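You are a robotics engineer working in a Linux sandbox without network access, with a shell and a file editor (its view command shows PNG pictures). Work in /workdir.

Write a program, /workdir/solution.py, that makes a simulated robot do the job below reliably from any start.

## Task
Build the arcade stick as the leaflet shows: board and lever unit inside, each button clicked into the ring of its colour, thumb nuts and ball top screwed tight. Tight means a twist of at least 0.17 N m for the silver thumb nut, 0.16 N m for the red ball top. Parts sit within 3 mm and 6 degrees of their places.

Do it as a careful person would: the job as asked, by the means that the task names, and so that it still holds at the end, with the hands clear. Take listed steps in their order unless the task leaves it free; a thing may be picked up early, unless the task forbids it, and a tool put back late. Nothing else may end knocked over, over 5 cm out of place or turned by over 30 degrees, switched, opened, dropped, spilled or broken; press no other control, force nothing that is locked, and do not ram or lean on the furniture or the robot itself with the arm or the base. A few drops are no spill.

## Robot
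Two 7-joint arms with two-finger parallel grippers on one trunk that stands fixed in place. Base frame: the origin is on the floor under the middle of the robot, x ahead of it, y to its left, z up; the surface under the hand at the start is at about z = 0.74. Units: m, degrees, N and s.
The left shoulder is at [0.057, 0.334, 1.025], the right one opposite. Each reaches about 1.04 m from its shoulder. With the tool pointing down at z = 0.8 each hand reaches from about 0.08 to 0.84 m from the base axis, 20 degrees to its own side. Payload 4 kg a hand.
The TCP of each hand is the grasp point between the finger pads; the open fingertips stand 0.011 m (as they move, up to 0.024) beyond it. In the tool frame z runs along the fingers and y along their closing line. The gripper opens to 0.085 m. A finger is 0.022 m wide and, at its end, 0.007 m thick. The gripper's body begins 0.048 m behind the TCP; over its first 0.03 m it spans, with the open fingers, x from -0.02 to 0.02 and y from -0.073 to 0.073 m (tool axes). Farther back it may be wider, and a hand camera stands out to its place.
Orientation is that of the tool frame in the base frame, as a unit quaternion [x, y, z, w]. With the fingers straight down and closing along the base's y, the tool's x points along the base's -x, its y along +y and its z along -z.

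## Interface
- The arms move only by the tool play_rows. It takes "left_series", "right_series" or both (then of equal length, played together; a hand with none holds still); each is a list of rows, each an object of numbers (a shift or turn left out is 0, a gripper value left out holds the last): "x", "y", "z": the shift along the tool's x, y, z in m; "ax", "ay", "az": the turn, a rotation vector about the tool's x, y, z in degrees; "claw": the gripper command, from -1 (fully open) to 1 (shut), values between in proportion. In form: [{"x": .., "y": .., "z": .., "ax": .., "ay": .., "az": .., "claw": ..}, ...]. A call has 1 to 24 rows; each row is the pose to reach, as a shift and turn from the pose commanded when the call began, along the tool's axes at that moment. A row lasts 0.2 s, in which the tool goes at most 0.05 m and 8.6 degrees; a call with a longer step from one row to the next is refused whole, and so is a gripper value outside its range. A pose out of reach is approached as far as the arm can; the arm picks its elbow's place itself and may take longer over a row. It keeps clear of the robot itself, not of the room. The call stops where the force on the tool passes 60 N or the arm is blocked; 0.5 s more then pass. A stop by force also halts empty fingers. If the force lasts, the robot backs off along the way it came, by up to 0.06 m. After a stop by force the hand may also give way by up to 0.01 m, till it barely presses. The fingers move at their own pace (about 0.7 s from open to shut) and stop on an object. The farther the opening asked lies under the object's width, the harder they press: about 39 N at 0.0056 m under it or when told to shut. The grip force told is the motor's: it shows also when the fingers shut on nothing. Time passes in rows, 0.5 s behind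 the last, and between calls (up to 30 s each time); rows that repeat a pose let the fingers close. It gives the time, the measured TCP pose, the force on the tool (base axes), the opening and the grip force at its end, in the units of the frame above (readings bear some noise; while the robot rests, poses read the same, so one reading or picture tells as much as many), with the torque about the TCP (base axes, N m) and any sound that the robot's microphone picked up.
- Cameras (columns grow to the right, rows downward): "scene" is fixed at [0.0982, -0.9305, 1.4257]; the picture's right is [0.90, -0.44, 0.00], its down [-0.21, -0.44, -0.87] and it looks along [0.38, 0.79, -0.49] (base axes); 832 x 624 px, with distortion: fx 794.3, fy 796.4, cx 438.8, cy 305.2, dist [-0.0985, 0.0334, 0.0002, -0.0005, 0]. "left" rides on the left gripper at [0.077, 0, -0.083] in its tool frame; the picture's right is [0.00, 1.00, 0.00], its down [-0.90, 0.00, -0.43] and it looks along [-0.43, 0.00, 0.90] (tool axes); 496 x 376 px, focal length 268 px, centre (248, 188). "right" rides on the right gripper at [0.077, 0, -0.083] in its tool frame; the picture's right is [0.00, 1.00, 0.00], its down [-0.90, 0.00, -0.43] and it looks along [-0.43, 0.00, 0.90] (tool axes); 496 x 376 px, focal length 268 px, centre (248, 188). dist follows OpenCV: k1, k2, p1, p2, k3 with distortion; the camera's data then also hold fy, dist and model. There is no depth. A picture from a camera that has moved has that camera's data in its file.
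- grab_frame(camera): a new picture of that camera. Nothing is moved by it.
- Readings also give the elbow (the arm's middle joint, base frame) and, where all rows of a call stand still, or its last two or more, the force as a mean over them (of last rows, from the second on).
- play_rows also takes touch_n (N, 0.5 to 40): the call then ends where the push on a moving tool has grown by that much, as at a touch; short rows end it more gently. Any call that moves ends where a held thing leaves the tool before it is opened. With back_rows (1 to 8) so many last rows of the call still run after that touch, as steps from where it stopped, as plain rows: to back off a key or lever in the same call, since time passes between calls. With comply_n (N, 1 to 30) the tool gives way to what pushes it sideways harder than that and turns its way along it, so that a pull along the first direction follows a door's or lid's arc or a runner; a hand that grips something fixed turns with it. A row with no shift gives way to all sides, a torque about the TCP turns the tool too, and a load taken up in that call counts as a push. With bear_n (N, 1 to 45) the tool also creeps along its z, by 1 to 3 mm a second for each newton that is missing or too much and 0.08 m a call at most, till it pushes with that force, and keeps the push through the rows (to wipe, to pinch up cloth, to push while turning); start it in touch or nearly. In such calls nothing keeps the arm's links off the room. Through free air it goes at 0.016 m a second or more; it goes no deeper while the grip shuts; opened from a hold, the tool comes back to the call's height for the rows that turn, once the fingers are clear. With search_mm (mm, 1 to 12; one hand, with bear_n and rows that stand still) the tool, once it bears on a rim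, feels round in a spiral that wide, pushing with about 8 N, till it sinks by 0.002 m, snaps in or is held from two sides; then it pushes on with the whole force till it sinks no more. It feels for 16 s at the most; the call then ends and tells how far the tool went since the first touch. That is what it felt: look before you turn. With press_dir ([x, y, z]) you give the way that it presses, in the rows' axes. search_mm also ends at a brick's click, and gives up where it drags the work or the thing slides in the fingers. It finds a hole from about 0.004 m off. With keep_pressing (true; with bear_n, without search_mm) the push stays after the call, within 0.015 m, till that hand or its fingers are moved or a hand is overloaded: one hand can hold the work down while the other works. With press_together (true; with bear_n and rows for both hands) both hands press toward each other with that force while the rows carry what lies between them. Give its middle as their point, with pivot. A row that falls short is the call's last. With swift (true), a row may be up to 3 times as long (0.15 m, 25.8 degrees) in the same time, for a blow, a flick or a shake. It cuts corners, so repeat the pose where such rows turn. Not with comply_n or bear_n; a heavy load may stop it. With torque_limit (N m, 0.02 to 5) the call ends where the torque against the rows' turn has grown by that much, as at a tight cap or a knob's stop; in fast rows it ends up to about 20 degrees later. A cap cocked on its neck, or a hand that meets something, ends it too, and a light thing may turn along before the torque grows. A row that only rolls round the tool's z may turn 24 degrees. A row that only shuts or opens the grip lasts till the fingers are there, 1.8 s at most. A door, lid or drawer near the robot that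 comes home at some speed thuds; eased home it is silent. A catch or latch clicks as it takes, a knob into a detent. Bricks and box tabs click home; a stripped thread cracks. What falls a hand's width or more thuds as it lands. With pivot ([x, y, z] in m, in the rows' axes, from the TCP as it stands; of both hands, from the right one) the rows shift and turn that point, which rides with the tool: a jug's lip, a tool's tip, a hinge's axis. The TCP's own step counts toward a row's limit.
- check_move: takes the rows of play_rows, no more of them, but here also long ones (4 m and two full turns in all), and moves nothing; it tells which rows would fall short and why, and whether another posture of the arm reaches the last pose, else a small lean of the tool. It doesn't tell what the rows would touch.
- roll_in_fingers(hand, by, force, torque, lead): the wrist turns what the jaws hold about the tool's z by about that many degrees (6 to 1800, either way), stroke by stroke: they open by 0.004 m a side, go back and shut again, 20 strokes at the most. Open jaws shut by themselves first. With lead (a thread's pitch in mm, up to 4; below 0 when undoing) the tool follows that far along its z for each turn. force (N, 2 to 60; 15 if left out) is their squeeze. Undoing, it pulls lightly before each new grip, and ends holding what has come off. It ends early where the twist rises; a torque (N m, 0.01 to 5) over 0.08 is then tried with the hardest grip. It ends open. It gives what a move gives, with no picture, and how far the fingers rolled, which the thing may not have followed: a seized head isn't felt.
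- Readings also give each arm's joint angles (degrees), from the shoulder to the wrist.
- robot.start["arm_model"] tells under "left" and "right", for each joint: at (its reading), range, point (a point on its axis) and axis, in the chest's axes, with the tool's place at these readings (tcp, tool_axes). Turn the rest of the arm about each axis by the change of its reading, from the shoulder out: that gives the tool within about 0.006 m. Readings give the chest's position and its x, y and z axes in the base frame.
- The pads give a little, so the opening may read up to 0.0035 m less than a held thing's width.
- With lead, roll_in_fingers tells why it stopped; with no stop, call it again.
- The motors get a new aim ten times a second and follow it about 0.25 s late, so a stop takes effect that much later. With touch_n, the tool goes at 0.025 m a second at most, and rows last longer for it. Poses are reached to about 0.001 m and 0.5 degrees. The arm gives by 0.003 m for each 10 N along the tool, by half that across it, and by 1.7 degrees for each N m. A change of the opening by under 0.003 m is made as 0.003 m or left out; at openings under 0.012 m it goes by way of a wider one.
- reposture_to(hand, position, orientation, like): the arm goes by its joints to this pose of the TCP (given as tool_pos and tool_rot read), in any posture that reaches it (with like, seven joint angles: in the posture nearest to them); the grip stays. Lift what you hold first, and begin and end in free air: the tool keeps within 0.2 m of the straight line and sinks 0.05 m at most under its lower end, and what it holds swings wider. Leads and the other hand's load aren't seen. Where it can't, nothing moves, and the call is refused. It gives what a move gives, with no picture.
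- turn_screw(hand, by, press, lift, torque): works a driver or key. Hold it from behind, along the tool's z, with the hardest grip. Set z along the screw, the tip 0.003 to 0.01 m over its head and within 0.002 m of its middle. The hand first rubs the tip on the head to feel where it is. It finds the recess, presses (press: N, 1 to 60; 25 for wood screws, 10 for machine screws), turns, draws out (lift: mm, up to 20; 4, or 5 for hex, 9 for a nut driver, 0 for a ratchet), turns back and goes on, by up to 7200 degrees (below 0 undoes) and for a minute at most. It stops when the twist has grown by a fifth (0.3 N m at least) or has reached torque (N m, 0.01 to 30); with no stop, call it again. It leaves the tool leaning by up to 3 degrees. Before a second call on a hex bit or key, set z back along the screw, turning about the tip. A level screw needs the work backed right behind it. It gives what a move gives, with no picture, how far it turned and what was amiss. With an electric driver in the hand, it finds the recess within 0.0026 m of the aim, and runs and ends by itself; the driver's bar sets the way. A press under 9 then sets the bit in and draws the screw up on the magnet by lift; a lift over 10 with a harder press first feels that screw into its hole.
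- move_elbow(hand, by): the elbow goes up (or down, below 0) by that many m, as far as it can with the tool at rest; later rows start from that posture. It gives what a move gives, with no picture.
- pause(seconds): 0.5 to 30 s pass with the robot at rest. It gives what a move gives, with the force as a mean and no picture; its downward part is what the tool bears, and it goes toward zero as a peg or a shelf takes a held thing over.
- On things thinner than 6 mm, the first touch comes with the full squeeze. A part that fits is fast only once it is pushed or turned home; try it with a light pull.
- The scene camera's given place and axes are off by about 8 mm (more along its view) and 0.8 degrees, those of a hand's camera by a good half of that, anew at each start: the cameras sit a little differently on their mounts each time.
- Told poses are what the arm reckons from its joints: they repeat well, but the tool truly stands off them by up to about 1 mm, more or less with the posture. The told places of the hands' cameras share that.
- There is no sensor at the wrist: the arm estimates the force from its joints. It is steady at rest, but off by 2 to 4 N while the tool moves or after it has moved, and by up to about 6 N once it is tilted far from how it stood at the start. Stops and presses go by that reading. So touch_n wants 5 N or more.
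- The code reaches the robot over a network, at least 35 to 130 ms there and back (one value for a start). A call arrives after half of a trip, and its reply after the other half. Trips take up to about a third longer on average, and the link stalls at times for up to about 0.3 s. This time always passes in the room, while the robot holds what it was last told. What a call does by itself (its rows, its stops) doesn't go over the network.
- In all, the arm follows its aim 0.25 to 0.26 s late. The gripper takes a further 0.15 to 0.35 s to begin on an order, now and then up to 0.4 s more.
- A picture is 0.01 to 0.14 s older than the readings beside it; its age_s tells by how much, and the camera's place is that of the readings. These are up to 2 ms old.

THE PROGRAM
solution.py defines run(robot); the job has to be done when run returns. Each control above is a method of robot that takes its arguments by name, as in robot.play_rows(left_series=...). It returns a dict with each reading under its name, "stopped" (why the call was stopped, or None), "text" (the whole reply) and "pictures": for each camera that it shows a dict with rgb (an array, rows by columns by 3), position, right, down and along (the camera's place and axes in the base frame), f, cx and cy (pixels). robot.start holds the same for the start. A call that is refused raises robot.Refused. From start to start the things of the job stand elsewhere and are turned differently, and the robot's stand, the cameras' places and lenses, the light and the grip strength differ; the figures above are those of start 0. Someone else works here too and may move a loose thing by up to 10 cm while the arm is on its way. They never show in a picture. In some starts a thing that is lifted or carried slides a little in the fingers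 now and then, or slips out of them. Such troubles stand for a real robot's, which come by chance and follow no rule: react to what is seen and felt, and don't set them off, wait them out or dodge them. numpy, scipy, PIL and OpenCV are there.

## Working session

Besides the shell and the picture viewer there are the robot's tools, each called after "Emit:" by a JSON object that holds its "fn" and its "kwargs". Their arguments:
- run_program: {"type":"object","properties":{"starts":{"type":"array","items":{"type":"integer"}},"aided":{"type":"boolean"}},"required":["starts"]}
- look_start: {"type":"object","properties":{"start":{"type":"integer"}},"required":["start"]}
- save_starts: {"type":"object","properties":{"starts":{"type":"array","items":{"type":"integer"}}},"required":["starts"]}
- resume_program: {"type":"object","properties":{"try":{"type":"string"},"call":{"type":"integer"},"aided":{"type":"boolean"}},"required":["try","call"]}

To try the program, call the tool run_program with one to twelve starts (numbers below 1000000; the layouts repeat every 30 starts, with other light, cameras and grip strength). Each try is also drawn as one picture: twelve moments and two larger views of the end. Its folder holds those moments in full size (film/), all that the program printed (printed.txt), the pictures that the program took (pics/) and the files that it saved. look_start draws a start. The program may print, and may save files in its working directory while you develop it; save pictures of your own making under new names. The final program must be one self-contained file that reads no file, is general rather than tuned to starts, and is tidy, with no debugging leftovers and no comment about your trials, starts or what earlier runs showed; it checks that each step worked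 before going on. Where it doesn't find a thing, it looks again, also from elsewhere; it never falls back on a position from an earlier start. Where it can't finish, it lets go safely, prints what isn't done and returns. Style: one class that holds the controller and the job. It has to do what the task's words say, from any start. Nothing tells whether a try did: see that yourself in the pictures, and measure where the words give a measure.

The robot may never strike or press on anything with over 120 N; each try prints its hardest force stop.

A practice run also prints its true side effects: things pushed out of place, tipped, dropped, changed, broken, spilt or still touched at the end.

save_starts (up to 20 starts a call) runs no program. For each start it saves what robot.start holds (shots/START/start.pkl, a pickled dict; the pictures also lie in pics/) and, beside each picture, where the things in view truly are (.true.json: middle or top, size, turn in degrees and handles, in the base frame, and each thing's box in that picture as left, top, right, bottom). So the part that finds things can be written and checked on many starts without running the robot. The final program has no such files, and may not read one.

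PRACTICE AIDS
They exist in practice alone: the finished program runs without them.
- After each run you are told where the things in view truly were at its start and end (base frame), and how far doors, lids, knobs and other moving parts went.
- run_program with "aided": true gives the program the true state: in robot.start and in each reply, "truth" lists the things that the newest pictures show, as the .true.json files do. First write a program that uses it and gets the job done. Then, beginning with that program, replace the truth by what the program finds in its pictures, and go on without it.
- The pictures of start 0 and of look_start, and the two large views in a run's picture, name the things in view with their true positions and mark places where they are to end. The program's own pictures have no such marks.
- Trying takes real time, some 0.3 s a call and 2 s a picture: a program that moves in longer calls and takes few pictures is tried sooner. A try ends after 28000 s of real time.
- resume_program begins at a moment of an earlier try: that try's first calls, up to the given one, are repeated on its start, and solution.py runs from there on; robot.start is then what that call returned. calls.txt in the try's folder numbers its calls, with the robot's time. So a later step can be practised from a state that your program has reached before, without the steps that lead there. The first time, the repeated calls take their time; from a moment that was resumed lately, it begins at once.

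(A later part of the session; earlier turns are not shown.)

Emit:
{"fn": "run_program", "kwargs": {"starts": [191,200,201,205,208,209,183,194,202,184,193,190]}}

```text
start 191: the program ran to its end; ended at 1156 s after 661 calls; force stops 0; side effects: none; picture: runs/034_start191/film.png
truly, at the start (base frame, m): arcade stick case middle [0.614, 0.283, 0.774], turned -86.0 degrees; encoder board middle [0.443, 0.481, 0.745], turned 35.0 degrees; lever unit middle [0.397, 0.751, 0.78], turned 19.0 degrees; top panel middle [0.611, 0.667, 0.764], turned -82.0 degrees; shaft cover middle [0.504, -0.167, 0.754], turned 150.0 degrees; dust washer middle [0.653, 0.09, 0.754], turned -97.0 degrees; silver thumb nut middle [0.41, 0.249, 0.746], turned -120.0 degrees; silver thumb nut middle [0.564, 0.469, 0.746], turned -141.0 degrees; silver thumb nut middle [0.573, 0.095, 0.746], turned 164.0 degrees; silver thumb nut middle [0.693, 0.019, 0.746], turned -3.0 degrees; red arcade button middle [0.42, 0.018, 0.755], turned 137.0 degrees; yellow arcade button middle [0.664, -0.151, 0.755], turned -24.0 degrees; green arcade button middle [0.477, -0.088, 0.755], turned 58.0 degrees; blue arcade button middle [0.507, 0.085, 0.755], turned -48.0 degrees; red arcade button middle [0.616, -0.027, 0.755], turned -70.0 degrees; yellow arcade button middle [0.485, -0.227, 0.755], turned 127.0 degrees
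truly, at the end (base frame, m): arcade stick case middle [0.614, 0.282, 0.774], turned -86.0 degrees; top panel middle [0.615, 0.282, 0.794], turned -86.0 degrees; shaft cover middle [0.601, 0.359, 0.806], turned -167.0 degrees; dust washer middle [0.601, 0.36, 0.798], turned -73.0 degrees; silver thumb nut middle [0.683, 0.411, 0.803], turned -129.0 degrees; silver thumb nut middle [0.701, 0.166, 0.803], turned 156.0 degrees; silver thumb nut middle [0.546, 0.154, 0.803], turned 111.0 degrees; silver thumb nut middle [0.527, 0.399, 0.803], turned 3.0 degrees; red arcade button middle [0.62, 0.291, 0.792], turned 172.0 degrees; yellow arcade button middle [0.599, 0.25, 0.792], turned 79.0 degrees; green arcade button middle [0.64, 0.214, 0.792], turned 90.0 degrees; blue arcade button middle [0.639, 0.175, 0.792], turned -33.0 degrees; red arcade button middle [0.582, 0.288, 0.792], turned -36.0 degrees; yellow arcade button middle [0.637, 0.253, 0.792], turned 172.0 degrees; green arcade button middle [0.601, 0.211, 0.792], turned 46.0 degrees; blue arcade button middle [0.6, 0.172, 0.792], turned 55.0 degrees
[658 1151s] The arcade stick is built.

start 200: the program ran to its end; ended at 650 s after 325 calls; force stops 0; side effects: none; picture: runs/034_start200/film.png
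truly, at the start (base frame, m): arcade stick case middle [0.559, 0.182, 0.774], turned -81.0 degrees; encoder board middle [0.427, 0.375, 0.745], turned 39.0 degrees; lever unit middle [0.383, 0.523, 0.78], turned -29.0 degrees; top panel middle [0.576, 0.51, 0.764], turned -82.0 degrees; shaft cover middle [0.762, 0.03, 0.754], turned 46.0 degrees; dust washer middle [0.587, -0.01, 0.754], turned -64.0 degrees; silver thumb nut middle [0.394, 0.144, 0.746], turned 85.0 degrees; silver thumb nut middle [0.707, 0.157, 0.746], turned 118.0 degrees; silver thumb nut middle [0.52, -0.037, 0.746], turned -23.0 degrees; silver thumb nut middle [0.396, 0.283, 0.746], turned -132.0 degrees; red arcade button middle [0.497, -0.219, 0.755], turned 60.0 degrees; yellow arcade button middle [0.389, 0.21, 0.755], turned 99.0 degrees; green arcade button middle [0.68, -0.127, 0.755], turned -141.0 degrees; blue arcade button middle [0.406, 0.056, 0.755], turned -124.0 degrees; red arcade button middle [0.477, -0.146, 0.755], turned 5.0 degrees; yellow arcade button middle [0.544, -0.304, 0.755], turned -178.0 degrees
truly, at the end (base frame, m): arcade stick case middle [0.559, 0.182, 0.774], turned -81.0 degrees; encoder board middle [0.567, 0.152, 0.764], turned 106.0 degrees; lever unit middle [0.383, 0.523, 0.78], turned -29.0 degrees; top panel middle [0.576, 0.51, 0.764], turned -82.0 degrees; shaft cover middle [0.762, 0.03, 0.754], turned 46.0 degrees; dust washer middle [0.587, -0.01, 0.754], turned -64.0 degrees; silver thumb nut middle [0.394, 0.144, 0.746], turned 85.0 degrees; silver thumb nut middle [0.707, 0.157, 0.746], turned 118.0 degrees; silver thumb nut middle [0.52, -0.037, 0.746], turned -23.0 degrees; silver thumb nut middle [0.396, 0.283, 0.746], turned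 -132.0 degrees; red arcade button middle [0.497, -0.219, 0.755], turned 60.0 degrees; yellow arcade button middle [0.389, 0.21, 0.755], turned 99.0 degrees; green arcade button middle [0.68, -0.127, 0.755], turned -141.0 degrees; blue arcade button middle [0.406, 0.056, 0.755], turned -124.0 degrees; red arcade button middle [0.477, -0.146, 0.755], turned 5.0 degrees; yellow arcade button middle [0.544, -0.304, 0.755], turned -178.0 degrees
[28 55s] Trying again: the board is not where it was.
[59 109s] Trying again: the board slipped out of the fingers.
[128 215s] Trying again: the case does not take the board.
[130 217s] Trying again: the board slipped out of the fingers.
[322 640s] Stopped: no board is to be seen. Not done: board, lever, panel, nut, nut, nut, nut, white button, white button, red button, yellow button, green button, blue button, red button, yellow button, green button, blue button, cover, washer, ball.

start 201: the program ran to its end; ended at 1140 s after 639 calls; force stops 0; side effects: none; picture: runs/034_start201/film.png
truly, at the start (base frame, m): arcade stick case middle [0.526, 0.257, 0.774], turned -83.0 degrees; encoder board middle [0.375, 0.471, 0.745], turned 177.0 degrees; lever unit middle [0.344, 0.626, 0.78], turned -25.0 degrees; top panel middle [0.531, 0.562, 0.764], turned -79.0 degrees; shaft cover middle [0.607, -0.21, 0.754], turned -128.0 degrees; dust washer middle [0.543, -0.011, 0.754], turned -114.0 degrees; silver thumb nut middle [0.364, 0.286, 0.746], turned 103.0 degrees; silver thumb nut middle [0.348, 0.163, 0.746], turned 90.0 degrees; silver thumb nut middle [0.613, 0.076, 0.746], turned -23.0 degrees; silver thumb nut middle [0.355, 0.218, 0.746], turned -173.0 degrees; red arcade button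 middle [0.369, 0.037, 0.755], turned -83.0 degrees; yellow arcade button middle [0.466, -0.106, 0.755], turned 1.0 degrees; green arcade button middle [0.498, 0.068, 0.755], turned -8.0 degrees; blue arcade button middle [0.426, 0.027, 0.755], turned -175.0 degrees; red arcade button middle [0.444, -0.286, 0.755], turned -41.0 degrees; yellow arcade button middle [0.504, -0.202, 0.755], turned 93.0 degrees
truly, at the end (base frame, m): arcade stick case middle [0.526, 0.258, 0.774], turned -83.0 degrees; top panel middle [0.525, 0.258, 0.794], turned -83.0 degrees; shaft cover middle [0.509, 0.334, 0.806], turned -75.0 degrees; dust washer middle [0.508, 0.334, 0.798], turned -79.0 degrees; silver thumb nut middle [0.589, 0.389, 0.803], turned 75.0 degrees; silver thumb nut middle [0.462, 0.127, 0.803], turned 35.0 degrees; silver thumb nut middle [0.434, 0.371, 0.803], turned -40.0 degrees; silver thumb nut middle [0.617, 0.144, 0.803], turned 139.0 degrees; red arcade button middle [0.53, 0.267, 0.792], turned -45.0 degrees; yellow arcade button middle [0.549, 0.23, 0.792], turned -51.0 degrees; green arcade button middle [0.553, 0.191, 0.792], turned 8.0 degrees; blue arcade button middle [0.554, 0.152, 0.792], turned -160.0 degrees; red arcade button middle [0.492, 0.262, 0.792], turned 4.0 degrees; yellow arcade button middle [0.51, 0.225, 0.792], turned 134.0 degrees; green arcade button middle [0.514, 0.186, 0.792], turned 38.0 degrees; blue arcade button middle [0.515, 0.147, 0.792], turned -20.0 degrees
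[635 1131s] The arcade stick is built.

start 205: the program ran to its end; ended at 1089 s after 629 calls; force stops 0; side effects: none; picture: runs/034_start205/film.png
truly, at the start (base frame, m): arcade stick case middle [0.587, 0.199, 0.774], turned -85.0 degrees; encoder board middle [0.398, 0.51, 0.745], turned 169.0 degrees; lever unit middle [0.37, 0.642, 0.78], turned -47.0 degrees; top panel middle [0.571, 0.512, 0.764], turned -81.0 degrees; shaft cover middle [0.587, -0.313, 0.754], turned -108.0 degrees; dust washer middle [0.68, -0.01, 0.754], turned -82.0 degrees; silver thumb nut middle [0.441, 0.288, 0.746], turned -175.0 degrees; silver thumb nut middle [0.374, 0.278, 0.746], turned -22.0 degrees; silver thumb nut middle [0.499, -0.043, 0.746], turned 46.0 degrees; silver thumb nut middle [0.503, -0.209, 0.746], turned -98.0 degrees; red arcade button middle [0.407, 0.114, 0.755], turned 4.0 degrees; yellow arcade button middle [0.467, -0.153, 0.755], turned 109.0 degrees; green arcade button middle [0.668, -0.072, 0.755], turned -153.0 degrees; blue arcade button middle [0.535, -0.331, 0.755], turned 99.0 degrees; red arcade button middle [0.395, 0.223, 0.755], turned 37.0 degrees; yellow arcade button middle [0.454, 0.028, 0.755], turned 78.0 degrees
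truly, at the end (base frame, m): arcade stick case middle [0.588, 0.2, 0.774], turned -85.0 degrees; top panel middle [0.587, 0.2, 0.794], turned -85.0 degrees; shaft cover middle [0.573, 0.277, 0.806], turned -39.0 degrees; dust washer middle [0.574, 0.277, 0.798], turned -58.0 degrees; silver thumb nut middle [0.676, 0.084, 0.803], turned 94.0 degrees; silver thumb nut middle [0.655, 0.329, 0.803], turned -45.0 degrees; silver thumb nut middle [0.52, 0.071, 0.803], turned 14.0 degrees; silver thumb nut middle [0.5, 0.316, 0.803], turned -100.0 degrees; red arcade button middle [0.554, 0.205, 0.792], turned 43.0 degrees; yellow arcade button middle [0.571, 0.167, 0.792], turned 144.0 degrees; green arcade button middle [0.574, 0.128, 0.792], turned -69.0 degrees; blue arcade button middle [0.612, 0.092, 0.792], turned 93.0 degrees; red arcade button middle [0.592, 0.208, 0.792], turned 47.0 degrees; yellow arcade button middle [0.61, 0.17, 0.792], turned 132.0 degrees; green arcade button middle [0.613, 0.131, 0.792], turned 32.0 degrees; blue arcade button middle [0.573, 0.089, 0.792], turned -33.0 degrees
[625 1081s] The arcade stick is built.

start 208: the program ran to its end; ended at 1302 s after 789 calls; force stops 0; side effects: none; picture: runs/034_start208/film.png
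truly, at the start (base frame, m): arcade stick case middle [0.56, 0.223, 0.774], turned -93.0 degrees; encoder board middle [0.409, 0.455, 0.745], turned -89.0 degrees; lever unit middle [0.406, 0.633, 0.78], turned -75.0 degrees; top panel middle [0.584, 0.546, 0.764], turned -82.0 degrees; shaft cover middle [0.393, 0.026, 0.754], turned 57.0 degrees; dust washer middle [0.664, 0.036, 0.754], turned -75.0 degrees; silver thumb nut middle [0.397, 0.219, 0.746], turned -116.0 degrees; silver thumb nut middle [0.406, 0.091, 0.746], turned -119.0 degrees; silver thumb nut middle [0.415, 0.272, 0.746], turned 83.0 degrees; silver thumb nut middle [0.692, 0.257, 0.746], turned -180.0 degrees; red arcade button middle [0.546, -0.068, 0.755], turned 158.0 degrees; yellow arcade button middle [0.521, -0.188, 0.755], turned 149.0 degrees; green arcade button middle [0.463, -0.284, 0.755], turned -89.0 degrees; blue arcade button middle [0.45, -0.113, 0.755], turned -78.0 degrees; red arcade button middle [0.394, -0.101, 0.755], turned 95.0 degrees; yellow arcade button middle [0.389, -0.26, 0.755], turned 39.0 degrees
truly, at the end (base frame, m): arcade stick case middle [0.56, 0.222, 0.774], turned -93.0 degrees; lever unit middle [0.556, 0.3, 0.79], turned 87.0 degrees; top panel middle [0.56, 0.222, 0.794], turned -93.0 degrees; shaft cover middle [0.556, 0.3, 0.806], turned 107.0 degrees; dust washer middle [0.663, 0.037, 0.754], turned -77.0 degrees; silver thumb nut middle [0.643, 0.341, 0.803], turned -145.0 degrees; silver thumb nut middle [0.476, 0.103, 0.803], turned -156.0 degrees; silver thumb nut middle [0.632, 0.096, 0.803], turned 45.0 degrees; silver thumb nut middle [0.488, 0.349, 0.803], turned 151.0 degrees; red arcade button middle [0.527, 0.231, 0.792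], turned 124.0 degrees; yellow arcade button middle [0.539, 0.192, 0.792], turned 146.0 degrees; green arcade button middle [0.537, 0.153, 0.792], turned -42.0 degrees; blue arcade button middle [0.571, 0.112, 0.792], turned -53.0 degrees; red arcade button middle [0.566, 0.229, 0.792], turned 131.0 degrees; yellow arcade button middle [0.578, 0.19, 0.792], turned 86.0 degrees; green arcade button middle [0.576, 0.151, 0.792], turned 146.0 degrees
[353 674s] Trying again: the white button is not where it was.
[597 1004s] Trying again: there is no room to fit the washer.
[618 1037s] Trying again: there is no room to fit the washer.
[639 1069s] Trying again: there is no room to fit the washer.
[660 1101s] Trying again: there is no room to fit the washer.
[681 1133s] Trying again: there is no room to fit the washer.
[702 1165s] Trying again: there is no room to fit the washer.
[723 1197s] Trying again: there is no room to fit the washer.
[744 1228s] Trying again: there is no room to fit the washer.
[765 1260s] Trying again: there is no room to fit the washer.
[786 1294s] Trying again: the washer did not come between the fingers as it should.
[786 1294s] Stopped: the trouble does not pass. Not done: washer, ball.

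start 209: the program ran to its end; ended at 1246 s after 685 calls; force stops 0; side effects: none; picture: runs/034_start209/film.png
truly, at the start (base frame, m): arcade stick case middle [0.615, 0.14, 0.774], turned -91.0 degrees; encoder board middle [0.46, 0.367, 0.745], turned 11.0 degrees; lever unit middle [0.46, 0.602, 0.78], turned 17.0 degrees; top panel middle [0.661, 0.463, 0.764], turned -90.0 degrees; shaft cover middle [0.509, -0.058, 0.754], turned 49.0 degrees; silver thumb nut middle [0.455, -0.03, 0.746], turned 3.0 degrees; silver thumb nut middle [0.448, 0.239, 0.746], turned 42.0 degrees; silver thumb nut middle [0.462, -0.187, 0.746], turned 81.0 degrees; silver thumb nut middle [0.434, 0.294, 0.746], turned -120.0 degrees; red arcade button middle [0.814, -0.196, 0.755], turned -76.0 degrees; yellow arcade button middle [0.553, -0.278, 0.755], turned -99.0 degrees; green arcade button middle [0.627, -0.15, 0.755], turned 41.0 degrees; blue arcade button middle [0.72, -0.162, 0.755], turned -158.0 degrees; red arcade button middle [0.455, 0.114, 0.755], turned 32.0 degrees; yellow arcade button middle [0.456, -0.298, 0.755], turned 82.0 degrees; green arcade button middle [0.616, -0.32, 0.755], turned -116.0 degrees
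truly, at the end (base frame, m): arcade stick case middle [0.6, 0.147, 0.774], turned -91.0 degrees; top panel middle [0.599, 0.148, 0.794], turned -91.0 degrees; shaft cover middle [0.593, 0.225, 0.806], turned 61.0 degrees; dust washer middle [0.593, 0.225, 0.798], turned -88.0 degrees; silver thumb nut middle [0.52, 0.025, 0.803], turned -27.0 degrees; silver thumb nut middle [0.676, 0.022, 0.803], turned 0.0 degrees; silver thumb nut middle [0.524, 0.271, 0.803], turned 82.0 degrees; silver thumb nut middle [0.68, 0.268, 0.803], turned -158.0 degrees; red arcade button middle [0.566, 0.156, 0.792], turned -62.0 degrees; yellow arcade button middle [0.58, 0.117, 0.792], turned -17.0 degrees; green arcade button middle [0.618, 0.077, 0.792], turned 84.0 degrees; blue arcade button middle [0.574, 0.039, 0.792], turned -110.0 degrees; red arcade button middle [0.605, 0.155, 0.792], turned 41.0 degrees; yellow arcade button middle [0.619, 0.116, 0.792], turned 161.0 degrees; green arcade button middle [0.579, 0.078, 0.792], turned -81.0 degrees; blue arcade button middle [0.613, 0.038, 0.792], turned -59.0 degrees
[681 1238s] The arcade stick is built.

start 183: the program ran to its end; ended at 1355 s after 759 calls; force stops 0; side effects: none; picture: runs/034_start183/film.png
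truly, at the start (base frame, m): arcade stick case middle [0.68, 0.147, 0.774], turned -99.0 degrees; encoder board middle [0.645, 0.35, 0.745], turned 5.0 degrees; lever unit middle [0.615, 0.727, 0.78], turned 26.0 degrees; top panel middle [0.694, 0.474, 0.764], turned -111.0 degrees; shaft cover middle [0.435, -0.091, 0.754], turned 98.0 degrees; dust washer middle [0.714, -0.065, 0.754], turned -106.0 degrees; silver thumb nut middle [0.653, -0.077, 0.746], turned -34.0 degrees; silver thumb nut middle [0.549, 0.259, 0.746], turned -17.0 degrees; silver thumb nut middle [0.426, -0.014, 0.746], turned -105.0 degrees; silver thumb nut middle [0.535, 0.084, 0.746], turned -113.0 degrees; red arcade button middle [0.475, -0.155, 0.755], turned -81.0 degrees; yellow arcade button middle [0.795, -0.182, 0.755], turned -117.0 degrees; green arcade button middle [0.486, 0.16, 0.755], turned -168.0 degrees; blue arcade button middle [0.518, -0.27, 0.755], turned -76.0 degrees; red arcade button middle [0.446, 0.092, 0.755], turned 155.0 degrees; yellow arcade button middle [0.49, -0.054, 0.755], turned 49.0 degrees
truly, at the end (base frame, m): arcade stick case middle [0.642, 0.164, 0.774], turned -99.0 degrees; top panel middle [0.641, 0.165, 0.794], turned -99.0 degrees; shaft cover middle [0.646, 0.243, 0.806], turned 137.0 degrees; dust washer middle [0.646, 0.243, 0.798], turned -91.0 degrees; silver thumb nut middle [0.584, 0.298, 0.803], turned -54.0 degrees; silver thumb nut middle [0.699, 0.031, 0.803], turned -92.0 degrees; silver thumb nut middle [0.545, 0.055, 0.803], turned -130.0 degrees; silver thumb nut middle [0.738, 0.274, 0.803], turned -117.0 degrees; red arcade button middle [0.61, 0.178, 0.792], turned -63.0 degrees; yellow arcade button middle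 [0.617, 0.138, 0.792], turned -89.0 degrees; green arcade button middle [0.65, 0.093, 0.792], turned -137.0 degrees; blue arcade button middle [0.64, 0.055, 0.792], turned -18.0 degrees; red arcade button middle [0.648, 0.172, 0.792], turned 172.0 degrees; yellow arcade button middle [0.656, 0.131, 0.792], turned 70.0 degrees; green arcade button middle [0.611, 0.099, 0.792], turned -174.0 degrees; blue arcade button middle [0.601, 0.061, 0.792], turned -45.0 degrees
[369 723s] Trying again: the panel does not take the nut.
[756 1349s] The arcade stick is built.

start 194: the program ran to its end; ended at 1446 s after 779 calls; force stops 0; side effects: none; picture: runs/034_start194/film.png
truly, at the start (base frame, m): arcade stick case middle [0.629, 0.122, 0.774], turned -93.0 degrees; encoder board middle [0.611, 0.322, 0.745], turned -162.0 degrees; lever unit middle [0.488, 0.565, 0.78], turned -9.0 degrees; top panel middle [0.663, 0.465, 0.764], turned -88.0 degrees; shaft cover middle [0.522, -0.342, 0.754], turned -6.0 degrees; dust washer middle [0.726, -0.08, 0.754], turned -100.0 degrees; silver thumb nut middle [0.461, 0.319, 0.746], turned -61.0 degrees; silver thumb nut middle [0.439, -0.02, 0.746], turned 14.0 degrees; silver thumb nut middle [0.496, 0.384, 0.746], turned -160.0 degrees; silver thumb nut middle [0.48, 0.16, 0.746], turned 165.0 degrees; red arcade button middle [0.428, -0.134, 0.755], turned -100.0 degrees; yellow arcade button middle [0.519, -0.156, 0.755], turned -78.0 degrees; green arcade button middle [0.495, -0.296, 0.755], turned 18.0 degrees; blue arcade button middle [0.614, -0.342, 0.755], turned 45.0 degrees; red arcade button middle [0.454, 0.046, 0.755], turned -25.0 degrees; yellow arcade button middle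 [0.629, -0.205, 0.755], turned 36.0 degrees
truly, at the end (base frame, m): arcade stick case middle [0.598, 0.136, 0.774], turned -93.0 degrees; top panel middle [0.598, 0.137, 0.794], turned -93.0 degrees; shaft cover middle [0.594, 0.215, 0.806], turned 20.0 degrees; dust washer middle [0.594, 0.215, 0.798], turned -80.0 degrees; silver thumb nut middle [0.682, 0.255, 0.803], turned -92.0 degrees; silver thumb nut middle [0.526, 0.263, 0.803], turned 7.0 degrees; silver thumb nut middle [0.514, 0.017, 0.803], turned 123.0 degrees; silver thumb nut middle [0.67, 0.01, 0.803], turned 101.0 degrees; red arcade button middle [0.565, 0.147, 0.792], turned -73.0 degrees; yellow arcade button middle [0.616, 0.105, 0.792], turned -101.0 degrees; green arcade button middle [0.614, 0.066, 0.792], turned 16.0 degrees; blue arcade button middle [0.569, 0.029, 0.792], turned 72.0 degrees; red arcade button middle [0.604, 0.145, 0.792], turned -6.0 degrees; yellow arcade button middle [0.577, 0.107, 0.792], turned 116.0 degrees; green arcade button middle [0.575, 0.068, 0.792], turned -116.0 degrees; blue arcade button middle [0.608, 0.027, 0.792], turned 140.0 degrees
[392 788s] Trying again: the white button is not where it was.
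[496 947s] Trying again: the blue button could not be reached, as the fingers met something.
[517 990s] Trying again: the blue button could not be reached, as the fingers met something.
[538 1033s] Trying again: the blue button could not be reached, as the fingers met something.
[775 1437s] The arcade stick is built.

start 202: the program ran to its end; ended at 627 s after 341 calls; force stops 0; side effects: none; picture: runs/034_start202/film.png
truly, at the start (base frame, m): arcade stick case middle [0.676, 0.165, 0.774], turned -88.0 degrees; encoder board middle [0.658, 0.379, 0.745], turned 14.0 degrees; lever unit middle [0.533, 0.639, 0.78], turned -154.0 degrees; top panel middle [0.723, 0.501, 0.764], turned -92.0 degrees; shaft cover middle [0.48, 0.081, 0.754], turned -117.0 degrees; dust washer middle [0.717, -0.029, 0.754], turned -95.0 degrees; silver thumb nut middle [0.513, 0.388, 0.746], turned 128.0 degrees; silver thumb nut middle [0.416, 0.044, 0.746], turned 124.0 degrees; silver thumb nut middle [0.499, 0.152, 0.746], turned 133.0 degrees; silver thumb nut middle [0.484, 0.219, 0.746], turned 100.0 degrees; red arcade button middle [0.414, -0.24, 0.755], turned -7.0 degrees; yellow arcade button middle [0.557, -0.268, 0.755], turned 143.0 degrees; green arcade button middle [0.51, -0.041, 0.755], turned 39.0 degrees; blue arcade button middle [0.431, -0.138, 0.755], turned -148.0 degrees; red arcade button middle [0.563, -0.116, 0.755], turned 122.0 degrees; yellow arcade button middle [0.573, -0.021, 0.755], turned 1.0 degrees
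truly, at the end (base frame, m): arcade stick case middle [0.636, 0.181, 0.774], turned -88.0 degrees; encoder board middle [0.652, 0.133, 0.76], turned -88.0 degrees; lever unit middle [0.625, 0.258, 0.79], turned 92.0 degrees; top panel middle [0.635, 0.182, 0.794], turned -88.0 degrees; shaft cover middle [0.48, 0.081, 0.754], turned -117.0 degrees; silver thumb nut middle [0.513, 0.388, 0.746], turned 128.0 degrees; silver thumb nut middle [0.416, 0.044, 0.746], turned 120.0 degrees; silver thumb nut middle [0.499, 0.152, 0.746], turned 133.0 degrees; silver thumb nut middle [0.709, 0.307, 0.803], turned 65.0 degrees; red arcade button middle [0.414, -0.24, 0.755], turned -7.0 degrees; yellow arcade button middle [0.557, -0.268, 0.755], turned 143.0 degrees; green arcade button middle [0.51, -0.041, 0.755], turned 39.0 degrees; blue arcade button middle [0.431, -0.138, 0.755], turned -148.0 degrees; red arcade button middle [0.563, -0.116, 0.755], turned 122.0 degrees; yellow arcade button middle [0.573, -0.021, 0.755], turned 1.0 degrees; green arcade button middle [0.481, 0.033, 0.755], turned -125.0 degrees
[34 66s] Trying again: the panel did not come between the fingers as it should.
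[58 125s] Trying again: the panel did not come between the fingers as it should.
[120 237s] Trying again: the lever is not where it was.
[259 485s] Trying again: the left hand was held up on its way.
[265 499s] Trying again: the left hand was held up on its way.
[268 503s] Trying again: the left hand was held up on its way.
[284 525s] Trying again: the left hand was held up on its way.
[291 538s] Trying again: the left hand was held up on its way.
[296 546s] Trying again: the left hand was held up on its way.
[297 549s] Trying again: the left hand was held up on its way.
[305 562s] Trying again: the nut is not where it was.
[331 606s] Trying again: the left hand was held up on its way.
[338 620s] Trying again: the left hand was held up on its way.
[338 620s] Stopped: the trouble does not pass. Not done: nut, nut, nut, white button, white button, red button, yellow button, green button, blue button, red button, yellow button, green button, blue button, cover, washer, ball.

start 184: the program ran to its end; ended at 1317 s after 748 calls; force stops 0; side effects: none; picture: runs/034_start184/film.png
truly, at the start (base frame, m): arcade stick case middle [0.588, 0.114, 0.774], turned 90.0 degrees; encoder board middle [0.451, 0.378, 0.745], turned 64.0 degrees; lever unit middle [0.482, 0.512, 0.78], turned -168.0 degrees; top panel middle [0.639, 0.464, 0.764], turned -100.0 degrees; shaft cover middle [0.51, -0.075, 0.754], turned -151.0 degrees; dust washer middle [0.648, -0.14, 0.754], turned -70.0 degrees; silver thumb nut middle [0.606, 0.355, 0.746], turned 121.0 degrees; silver thumb nut middle [0.411, 0.1, 0.746], turned 82.0 degrees; silver thumb nut middle [0.75, 0.246, 0.746], turned 146.0 degrees; silver thumb nut middle [0.441, -0.084, 0.746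], turned -170.0 degrees; red arcade button middle [0.431, -0.159, 0.755], turned -80.0 degrees; yellow arcade button middle [0.414, -0.016, 0.755], turned -107.0 degrees; green arcade button middle [0.482, -0.263, 0.755], turned -18.0 degrees; blue arcade button middle [0.406, -0.239, 0.755], turned 62.0 degrees; red arcade button middle [0.792, -0.264, 0.755], turned -74.0 degrees; yellow arcade button middle [0.574, -0.088, 0.755], turned -138.0 degrees
truly, at the end (base frame, m): arcade stick case middle [0.583, 0.116, 0.774], turned 90.0 degrees; top panel middle [0.582, 0.117, 0.794], turned 90.0 degrees; shaft cover middle [0.591, 0.038, 0.806], turned -162.0 degrees; dust washer middle [0.591, 0.039, 0.798], turned -57.0 degrees; silver thumb nut middle [0.661, -0.007, 0.803], turned 46.0 degrees; silver thumb nut middle [0.505, -0.007, 0.803], turned 39.0 degrees; silver thumb nut middle [0.504, 0.239, 0.803], turned -156.0 degrees; red arcade button middle [0.576, 0.109, 0.792], turned -42.0 degrees; yellow arcade button middle [0.562, 0.148, 0.792], turned -16.0 degrees; green arcade button middle [0.562, 0.187, 0.792], turned -8.0 degrees; blue arcade button middle [0.566, 0.226, 0.792], turned 80.0 degrees; red arcade button middle [0.615, 0.109, 0.792], turned -56.0 degrees; yellow arcade button middle [0.601, 0.148, 0.792], turned -51.0 degrees; green arcade button middle [0.601, 0.187, 0.792], turned -167.0 degrees; blue arcade button middle [0.605, 0.226, 0.792], turned 49.0 degrees; small white button middle [0.514, 0.109, 0.792], turned -171.0 degrees
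[94 140s] Trying again: the panel slipped out of the fingers.
[745 1310s] The arcade stick is built.

start 193: the program ran to its end; ended at 1124 s after 651 calls; force stops 0; side effects: none; picture: runs/034_start193/film.png
truly, at the start (base frame, m): arcade stick case middle [0.65, 0.181, 0.774], turned -86.0 degrees; encoder board middle [0.629, 0.688, 0.745], turned -24.0 degrees; lever unit middle [0.511, 0.484, 0.78], turned 0.0 degrees; top panel middle [0.671, 0.513, 0.764], turned -94.0 degrees; shaft cover middle [0.547, -0.256, 0.754], turned -128.0 degrees; dust washer middle [0.737, -0.039, 0.754], turned -82.0 degrees; silver thumb nut middle [0.497, 0.262, 0.746], turned 3.0 degrees; silver thumb nut middle [0.435, -0.055, 0.746], turned -117.0 degrees; silver thumb nut middle [0.463, 0.149, 0.746], turned 20.0 degrees; silver thumb nut middle [0.487, 0.074, 0.746], turned 74.0 degrees; red arcade button middle [0.698, -0.097, 0.755], turned 60.0 degrees; yellow arcade button middle [0.688, -0.203, 0.755], turned -119.0 degrees; green arcade button middle [0.545, -0.149, 0.755], turned 100.0 degrees; blue arcade button middle [0.599, -0.295, 0.755], turned -163.0 degrees; red arcade button middle [0.435, 0.347, 0.755], turned 143.0 degrees; yellow arcade button middle [0.468, -0.3, 0.755], turned -7.0 degrees
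truly, at the end (base frame, m): arcade stick case middle [0.614, 0.194, 0.774], turned -86.0 degrees; top panel middle [0.613, 0.194, 0.794], turned -86.0 degrees; shaft cover middle [0.601, 0.271, 0.806], turned -84.0 degrees; dust washer middle [0.601, 0.271, 0.798], turned -59.0 degrees; silver thumb nut middle [0.684, 0.321, 0.803], turned -27.0 degrees; silver thumb nut middle [0.528, 0.311, 0.803], turned -111.0 degrees; silver thumb nut middle [0.7, 0.076, 0.803], turned -23.0 degrees; silver thumb nut middle [0.544, 0.066, 0.803], turned 44.0 degrees; red arcade button middle [0.58, 0.2, 0.792], turned 87.0 degrees; yellow arcade button middle [0.596, 0.162, 0.792], turned -28.0 degrees; green arcade button middle [0.599, 0.123, 0.792], turned 125.0 degrees; blue arcade button middle [0.597, 0.084, 0.792], turned -93.0 degrees; red arcade button middle [0.619, 0.203, 0.792], turned 129.0 degrees; yellow arcade button middle [0.635, 0.165, 0.792], turned 6.0 degrees; green arcade button middle [0.638, 0.126, 0.792], turned 61.0 degrees; blue arcade button middle [0.636, 0.087, 0.792], turned -58.0 degrees
[647 1116s] The arcade stick is built.

start 190: the program ran to its end; ended at 1390 s after 780 calls; force stops 0; side effects: none; picture: runs/034_start190/film.png
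truly, at the start (base frame, m): arcade stick case middle [0.675, 0.201, 0.774], turned -98.0 degrees; encoder board middle [0.583, 0.501, 0.745], turned 157.0 degrees; lever unit middle [0.584, 0.681, 0.78], turned -173.0 degrees; top panel middle [0.751, 0.511, 0.764], turned -103.0 degrees; shaft cover middle [0.606, 0.014, 0.754], turned 96.0 degrees; dust washer middle [0.725, -0.024, 0.754], turned -70.0 degrees; silver thumb nut middle [0.552, 0.274, 0.746], turned -117.0 degrees; silver thumb nut middle [0.538, 0.408, 0.746], turned 99.0 degrees; silver thumb nut middle [0.503, 0.341, 0.746], turned 3.0 degrees; red arcade button middle [0.65, -0.003, 0.755], turned 165.0 degrees; yellow arcade button middle [0.488, 0.005, 0.755], turned 67.0 degrees; green arcade button middle [0.685, -0.18, 0.755], turned -52.0 degrees; blue arcade button middle [0.782, -0.113, 0.755], turned 107.0 degrees; red arcade button middle [0.481, -0.124, 0.755], turned -60.0 degrees; yellow arcade button middle [0.577, -0.055, 0.755], turned 142.0 degrees; green arcade button middle [0.838, -0.174, 0.755], turned 19.0 degrees
truly, at the end (base frame, m): arcade stick case middle [0.641, 0.213, 0.774], turned -98.0 degrees; top panel middle [0.641, 0.214, 0.794], turned -98.0 degrees; shaft cover middle [0.645, 0.292, 0.806], turned 119.0 degrees; dust washer middle [0.644, 0.292, 0.798], turned -47.0 degrees; silver thumb nut middle [0.546, 0.103, 0.803], turned 170.0 degrees; silver thumb nut middle [0.7, 0.08, 0.803], turned 28.0 degrees; silver thumb nut middle [0.736, 0.324, 0.803], turned -35.0 degrees; silver thumb nut middle [0.582, 0.347, 0.803], turned 157.0 degrees; red arcade button middle [0.609, 0.227, 0.792], turned -174.0 degrees; yellow arcade button middle [0.656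, 0.181, 0.792], turned 146.0 degrees; green arcade button middle [0.65, 0.142, 0.792], turned 10.0 degrees; blue arcade button middle [0.602, 0.11, 0.792], turned 111.0 degrees; red arcade button middle [0.648, 0.221, 0.792], turned -29.0 degrees; yellow arcade button middle [0.617, 0.186, 0.792], turned 108.0 degrees; green arcade button middle [0.612, 0.148, 0.792], turned 30.0 degrees; blue arcade button middle [0.64, 0.104, 0.792], turned 128.0 degrees
[29 60s] Trying again: the board is not where it was.
[776 1382s] The arcade stick is built.
```

```bash
cd /workdir && ./rs 034 | head -80
```

```text
== 034_start183/
369 panel does not take the nut.
756 PRINT The arcade stick is built.
== 034_start184/
94 panel SLIP.
745 PRINT The arcade stick is built.
== 034_start190/
29 board is not where it was.
776 PRINT The arcade stick is built.
== 034_start191/
658 PRINT The arcade stick is built.
== 034_start193/
647 PRINT The arcade stick is built.
== 034_start194/
392 white is not where it was.
496 blue could not be reached, as the fingers met something.
517 blue could not be reached, as the fingers met something.
538 blue could not be reached, as the fingers met something.
775 PRINT The arcade stick is built.
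== 034_start200/
28 board is not where it was.
59 board SLIP.
128 case does not take the board.
130 board SLIP.
322 PRINT Stopped: no board is to be seen. Not done: board, lever, panel, nut, nut, nut, nut, white, white button, red button, yel
== 034_start201/
635 PRINT The arcade stick is built.
== 034_start202/
34 panel did not come between the fingers as it should.
58 panel did not come between the fingers as it should.
120 lever is not where it was.
259 left hand was held up on its way.
265 left hand was held up on its way.
268 left hand was held up on its way.
284 left hand was held up on its way.
291 left hand was held up on its way.
296 left hand was held up on its way.
297 left hand was held up on its way.
305 nut is not where it was.
331 left hand was held up on its way.
338 left hand was held up on its way.
338 PRINT Stopped: the trouble does not pass. Not done: nut, nut, nut, white, white button, red button, yellow button, green butto
== 034_start205/
625 PRINT The arcade stick is built.
== 034_start208/
353 white is not where it was.
597 re is no room to fit the washer.
618 re is no room to fit the washer.
639 re is no room to fit the washer.
660 re is no room to fit the washer.
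681 re is no room to fit the washer.
702 re is no room to fit the washer.
723 re is no room to fit the washer.
744 re is no room to fit the washer.
765 re is no room to fit the washer.
786 washer did not come between the fingers as it should.
786 PRINT Stopped: the trouble does not pass. Not done: washer, ball.
== 034_start209/
681 PRINT The arcade stick is built.
```

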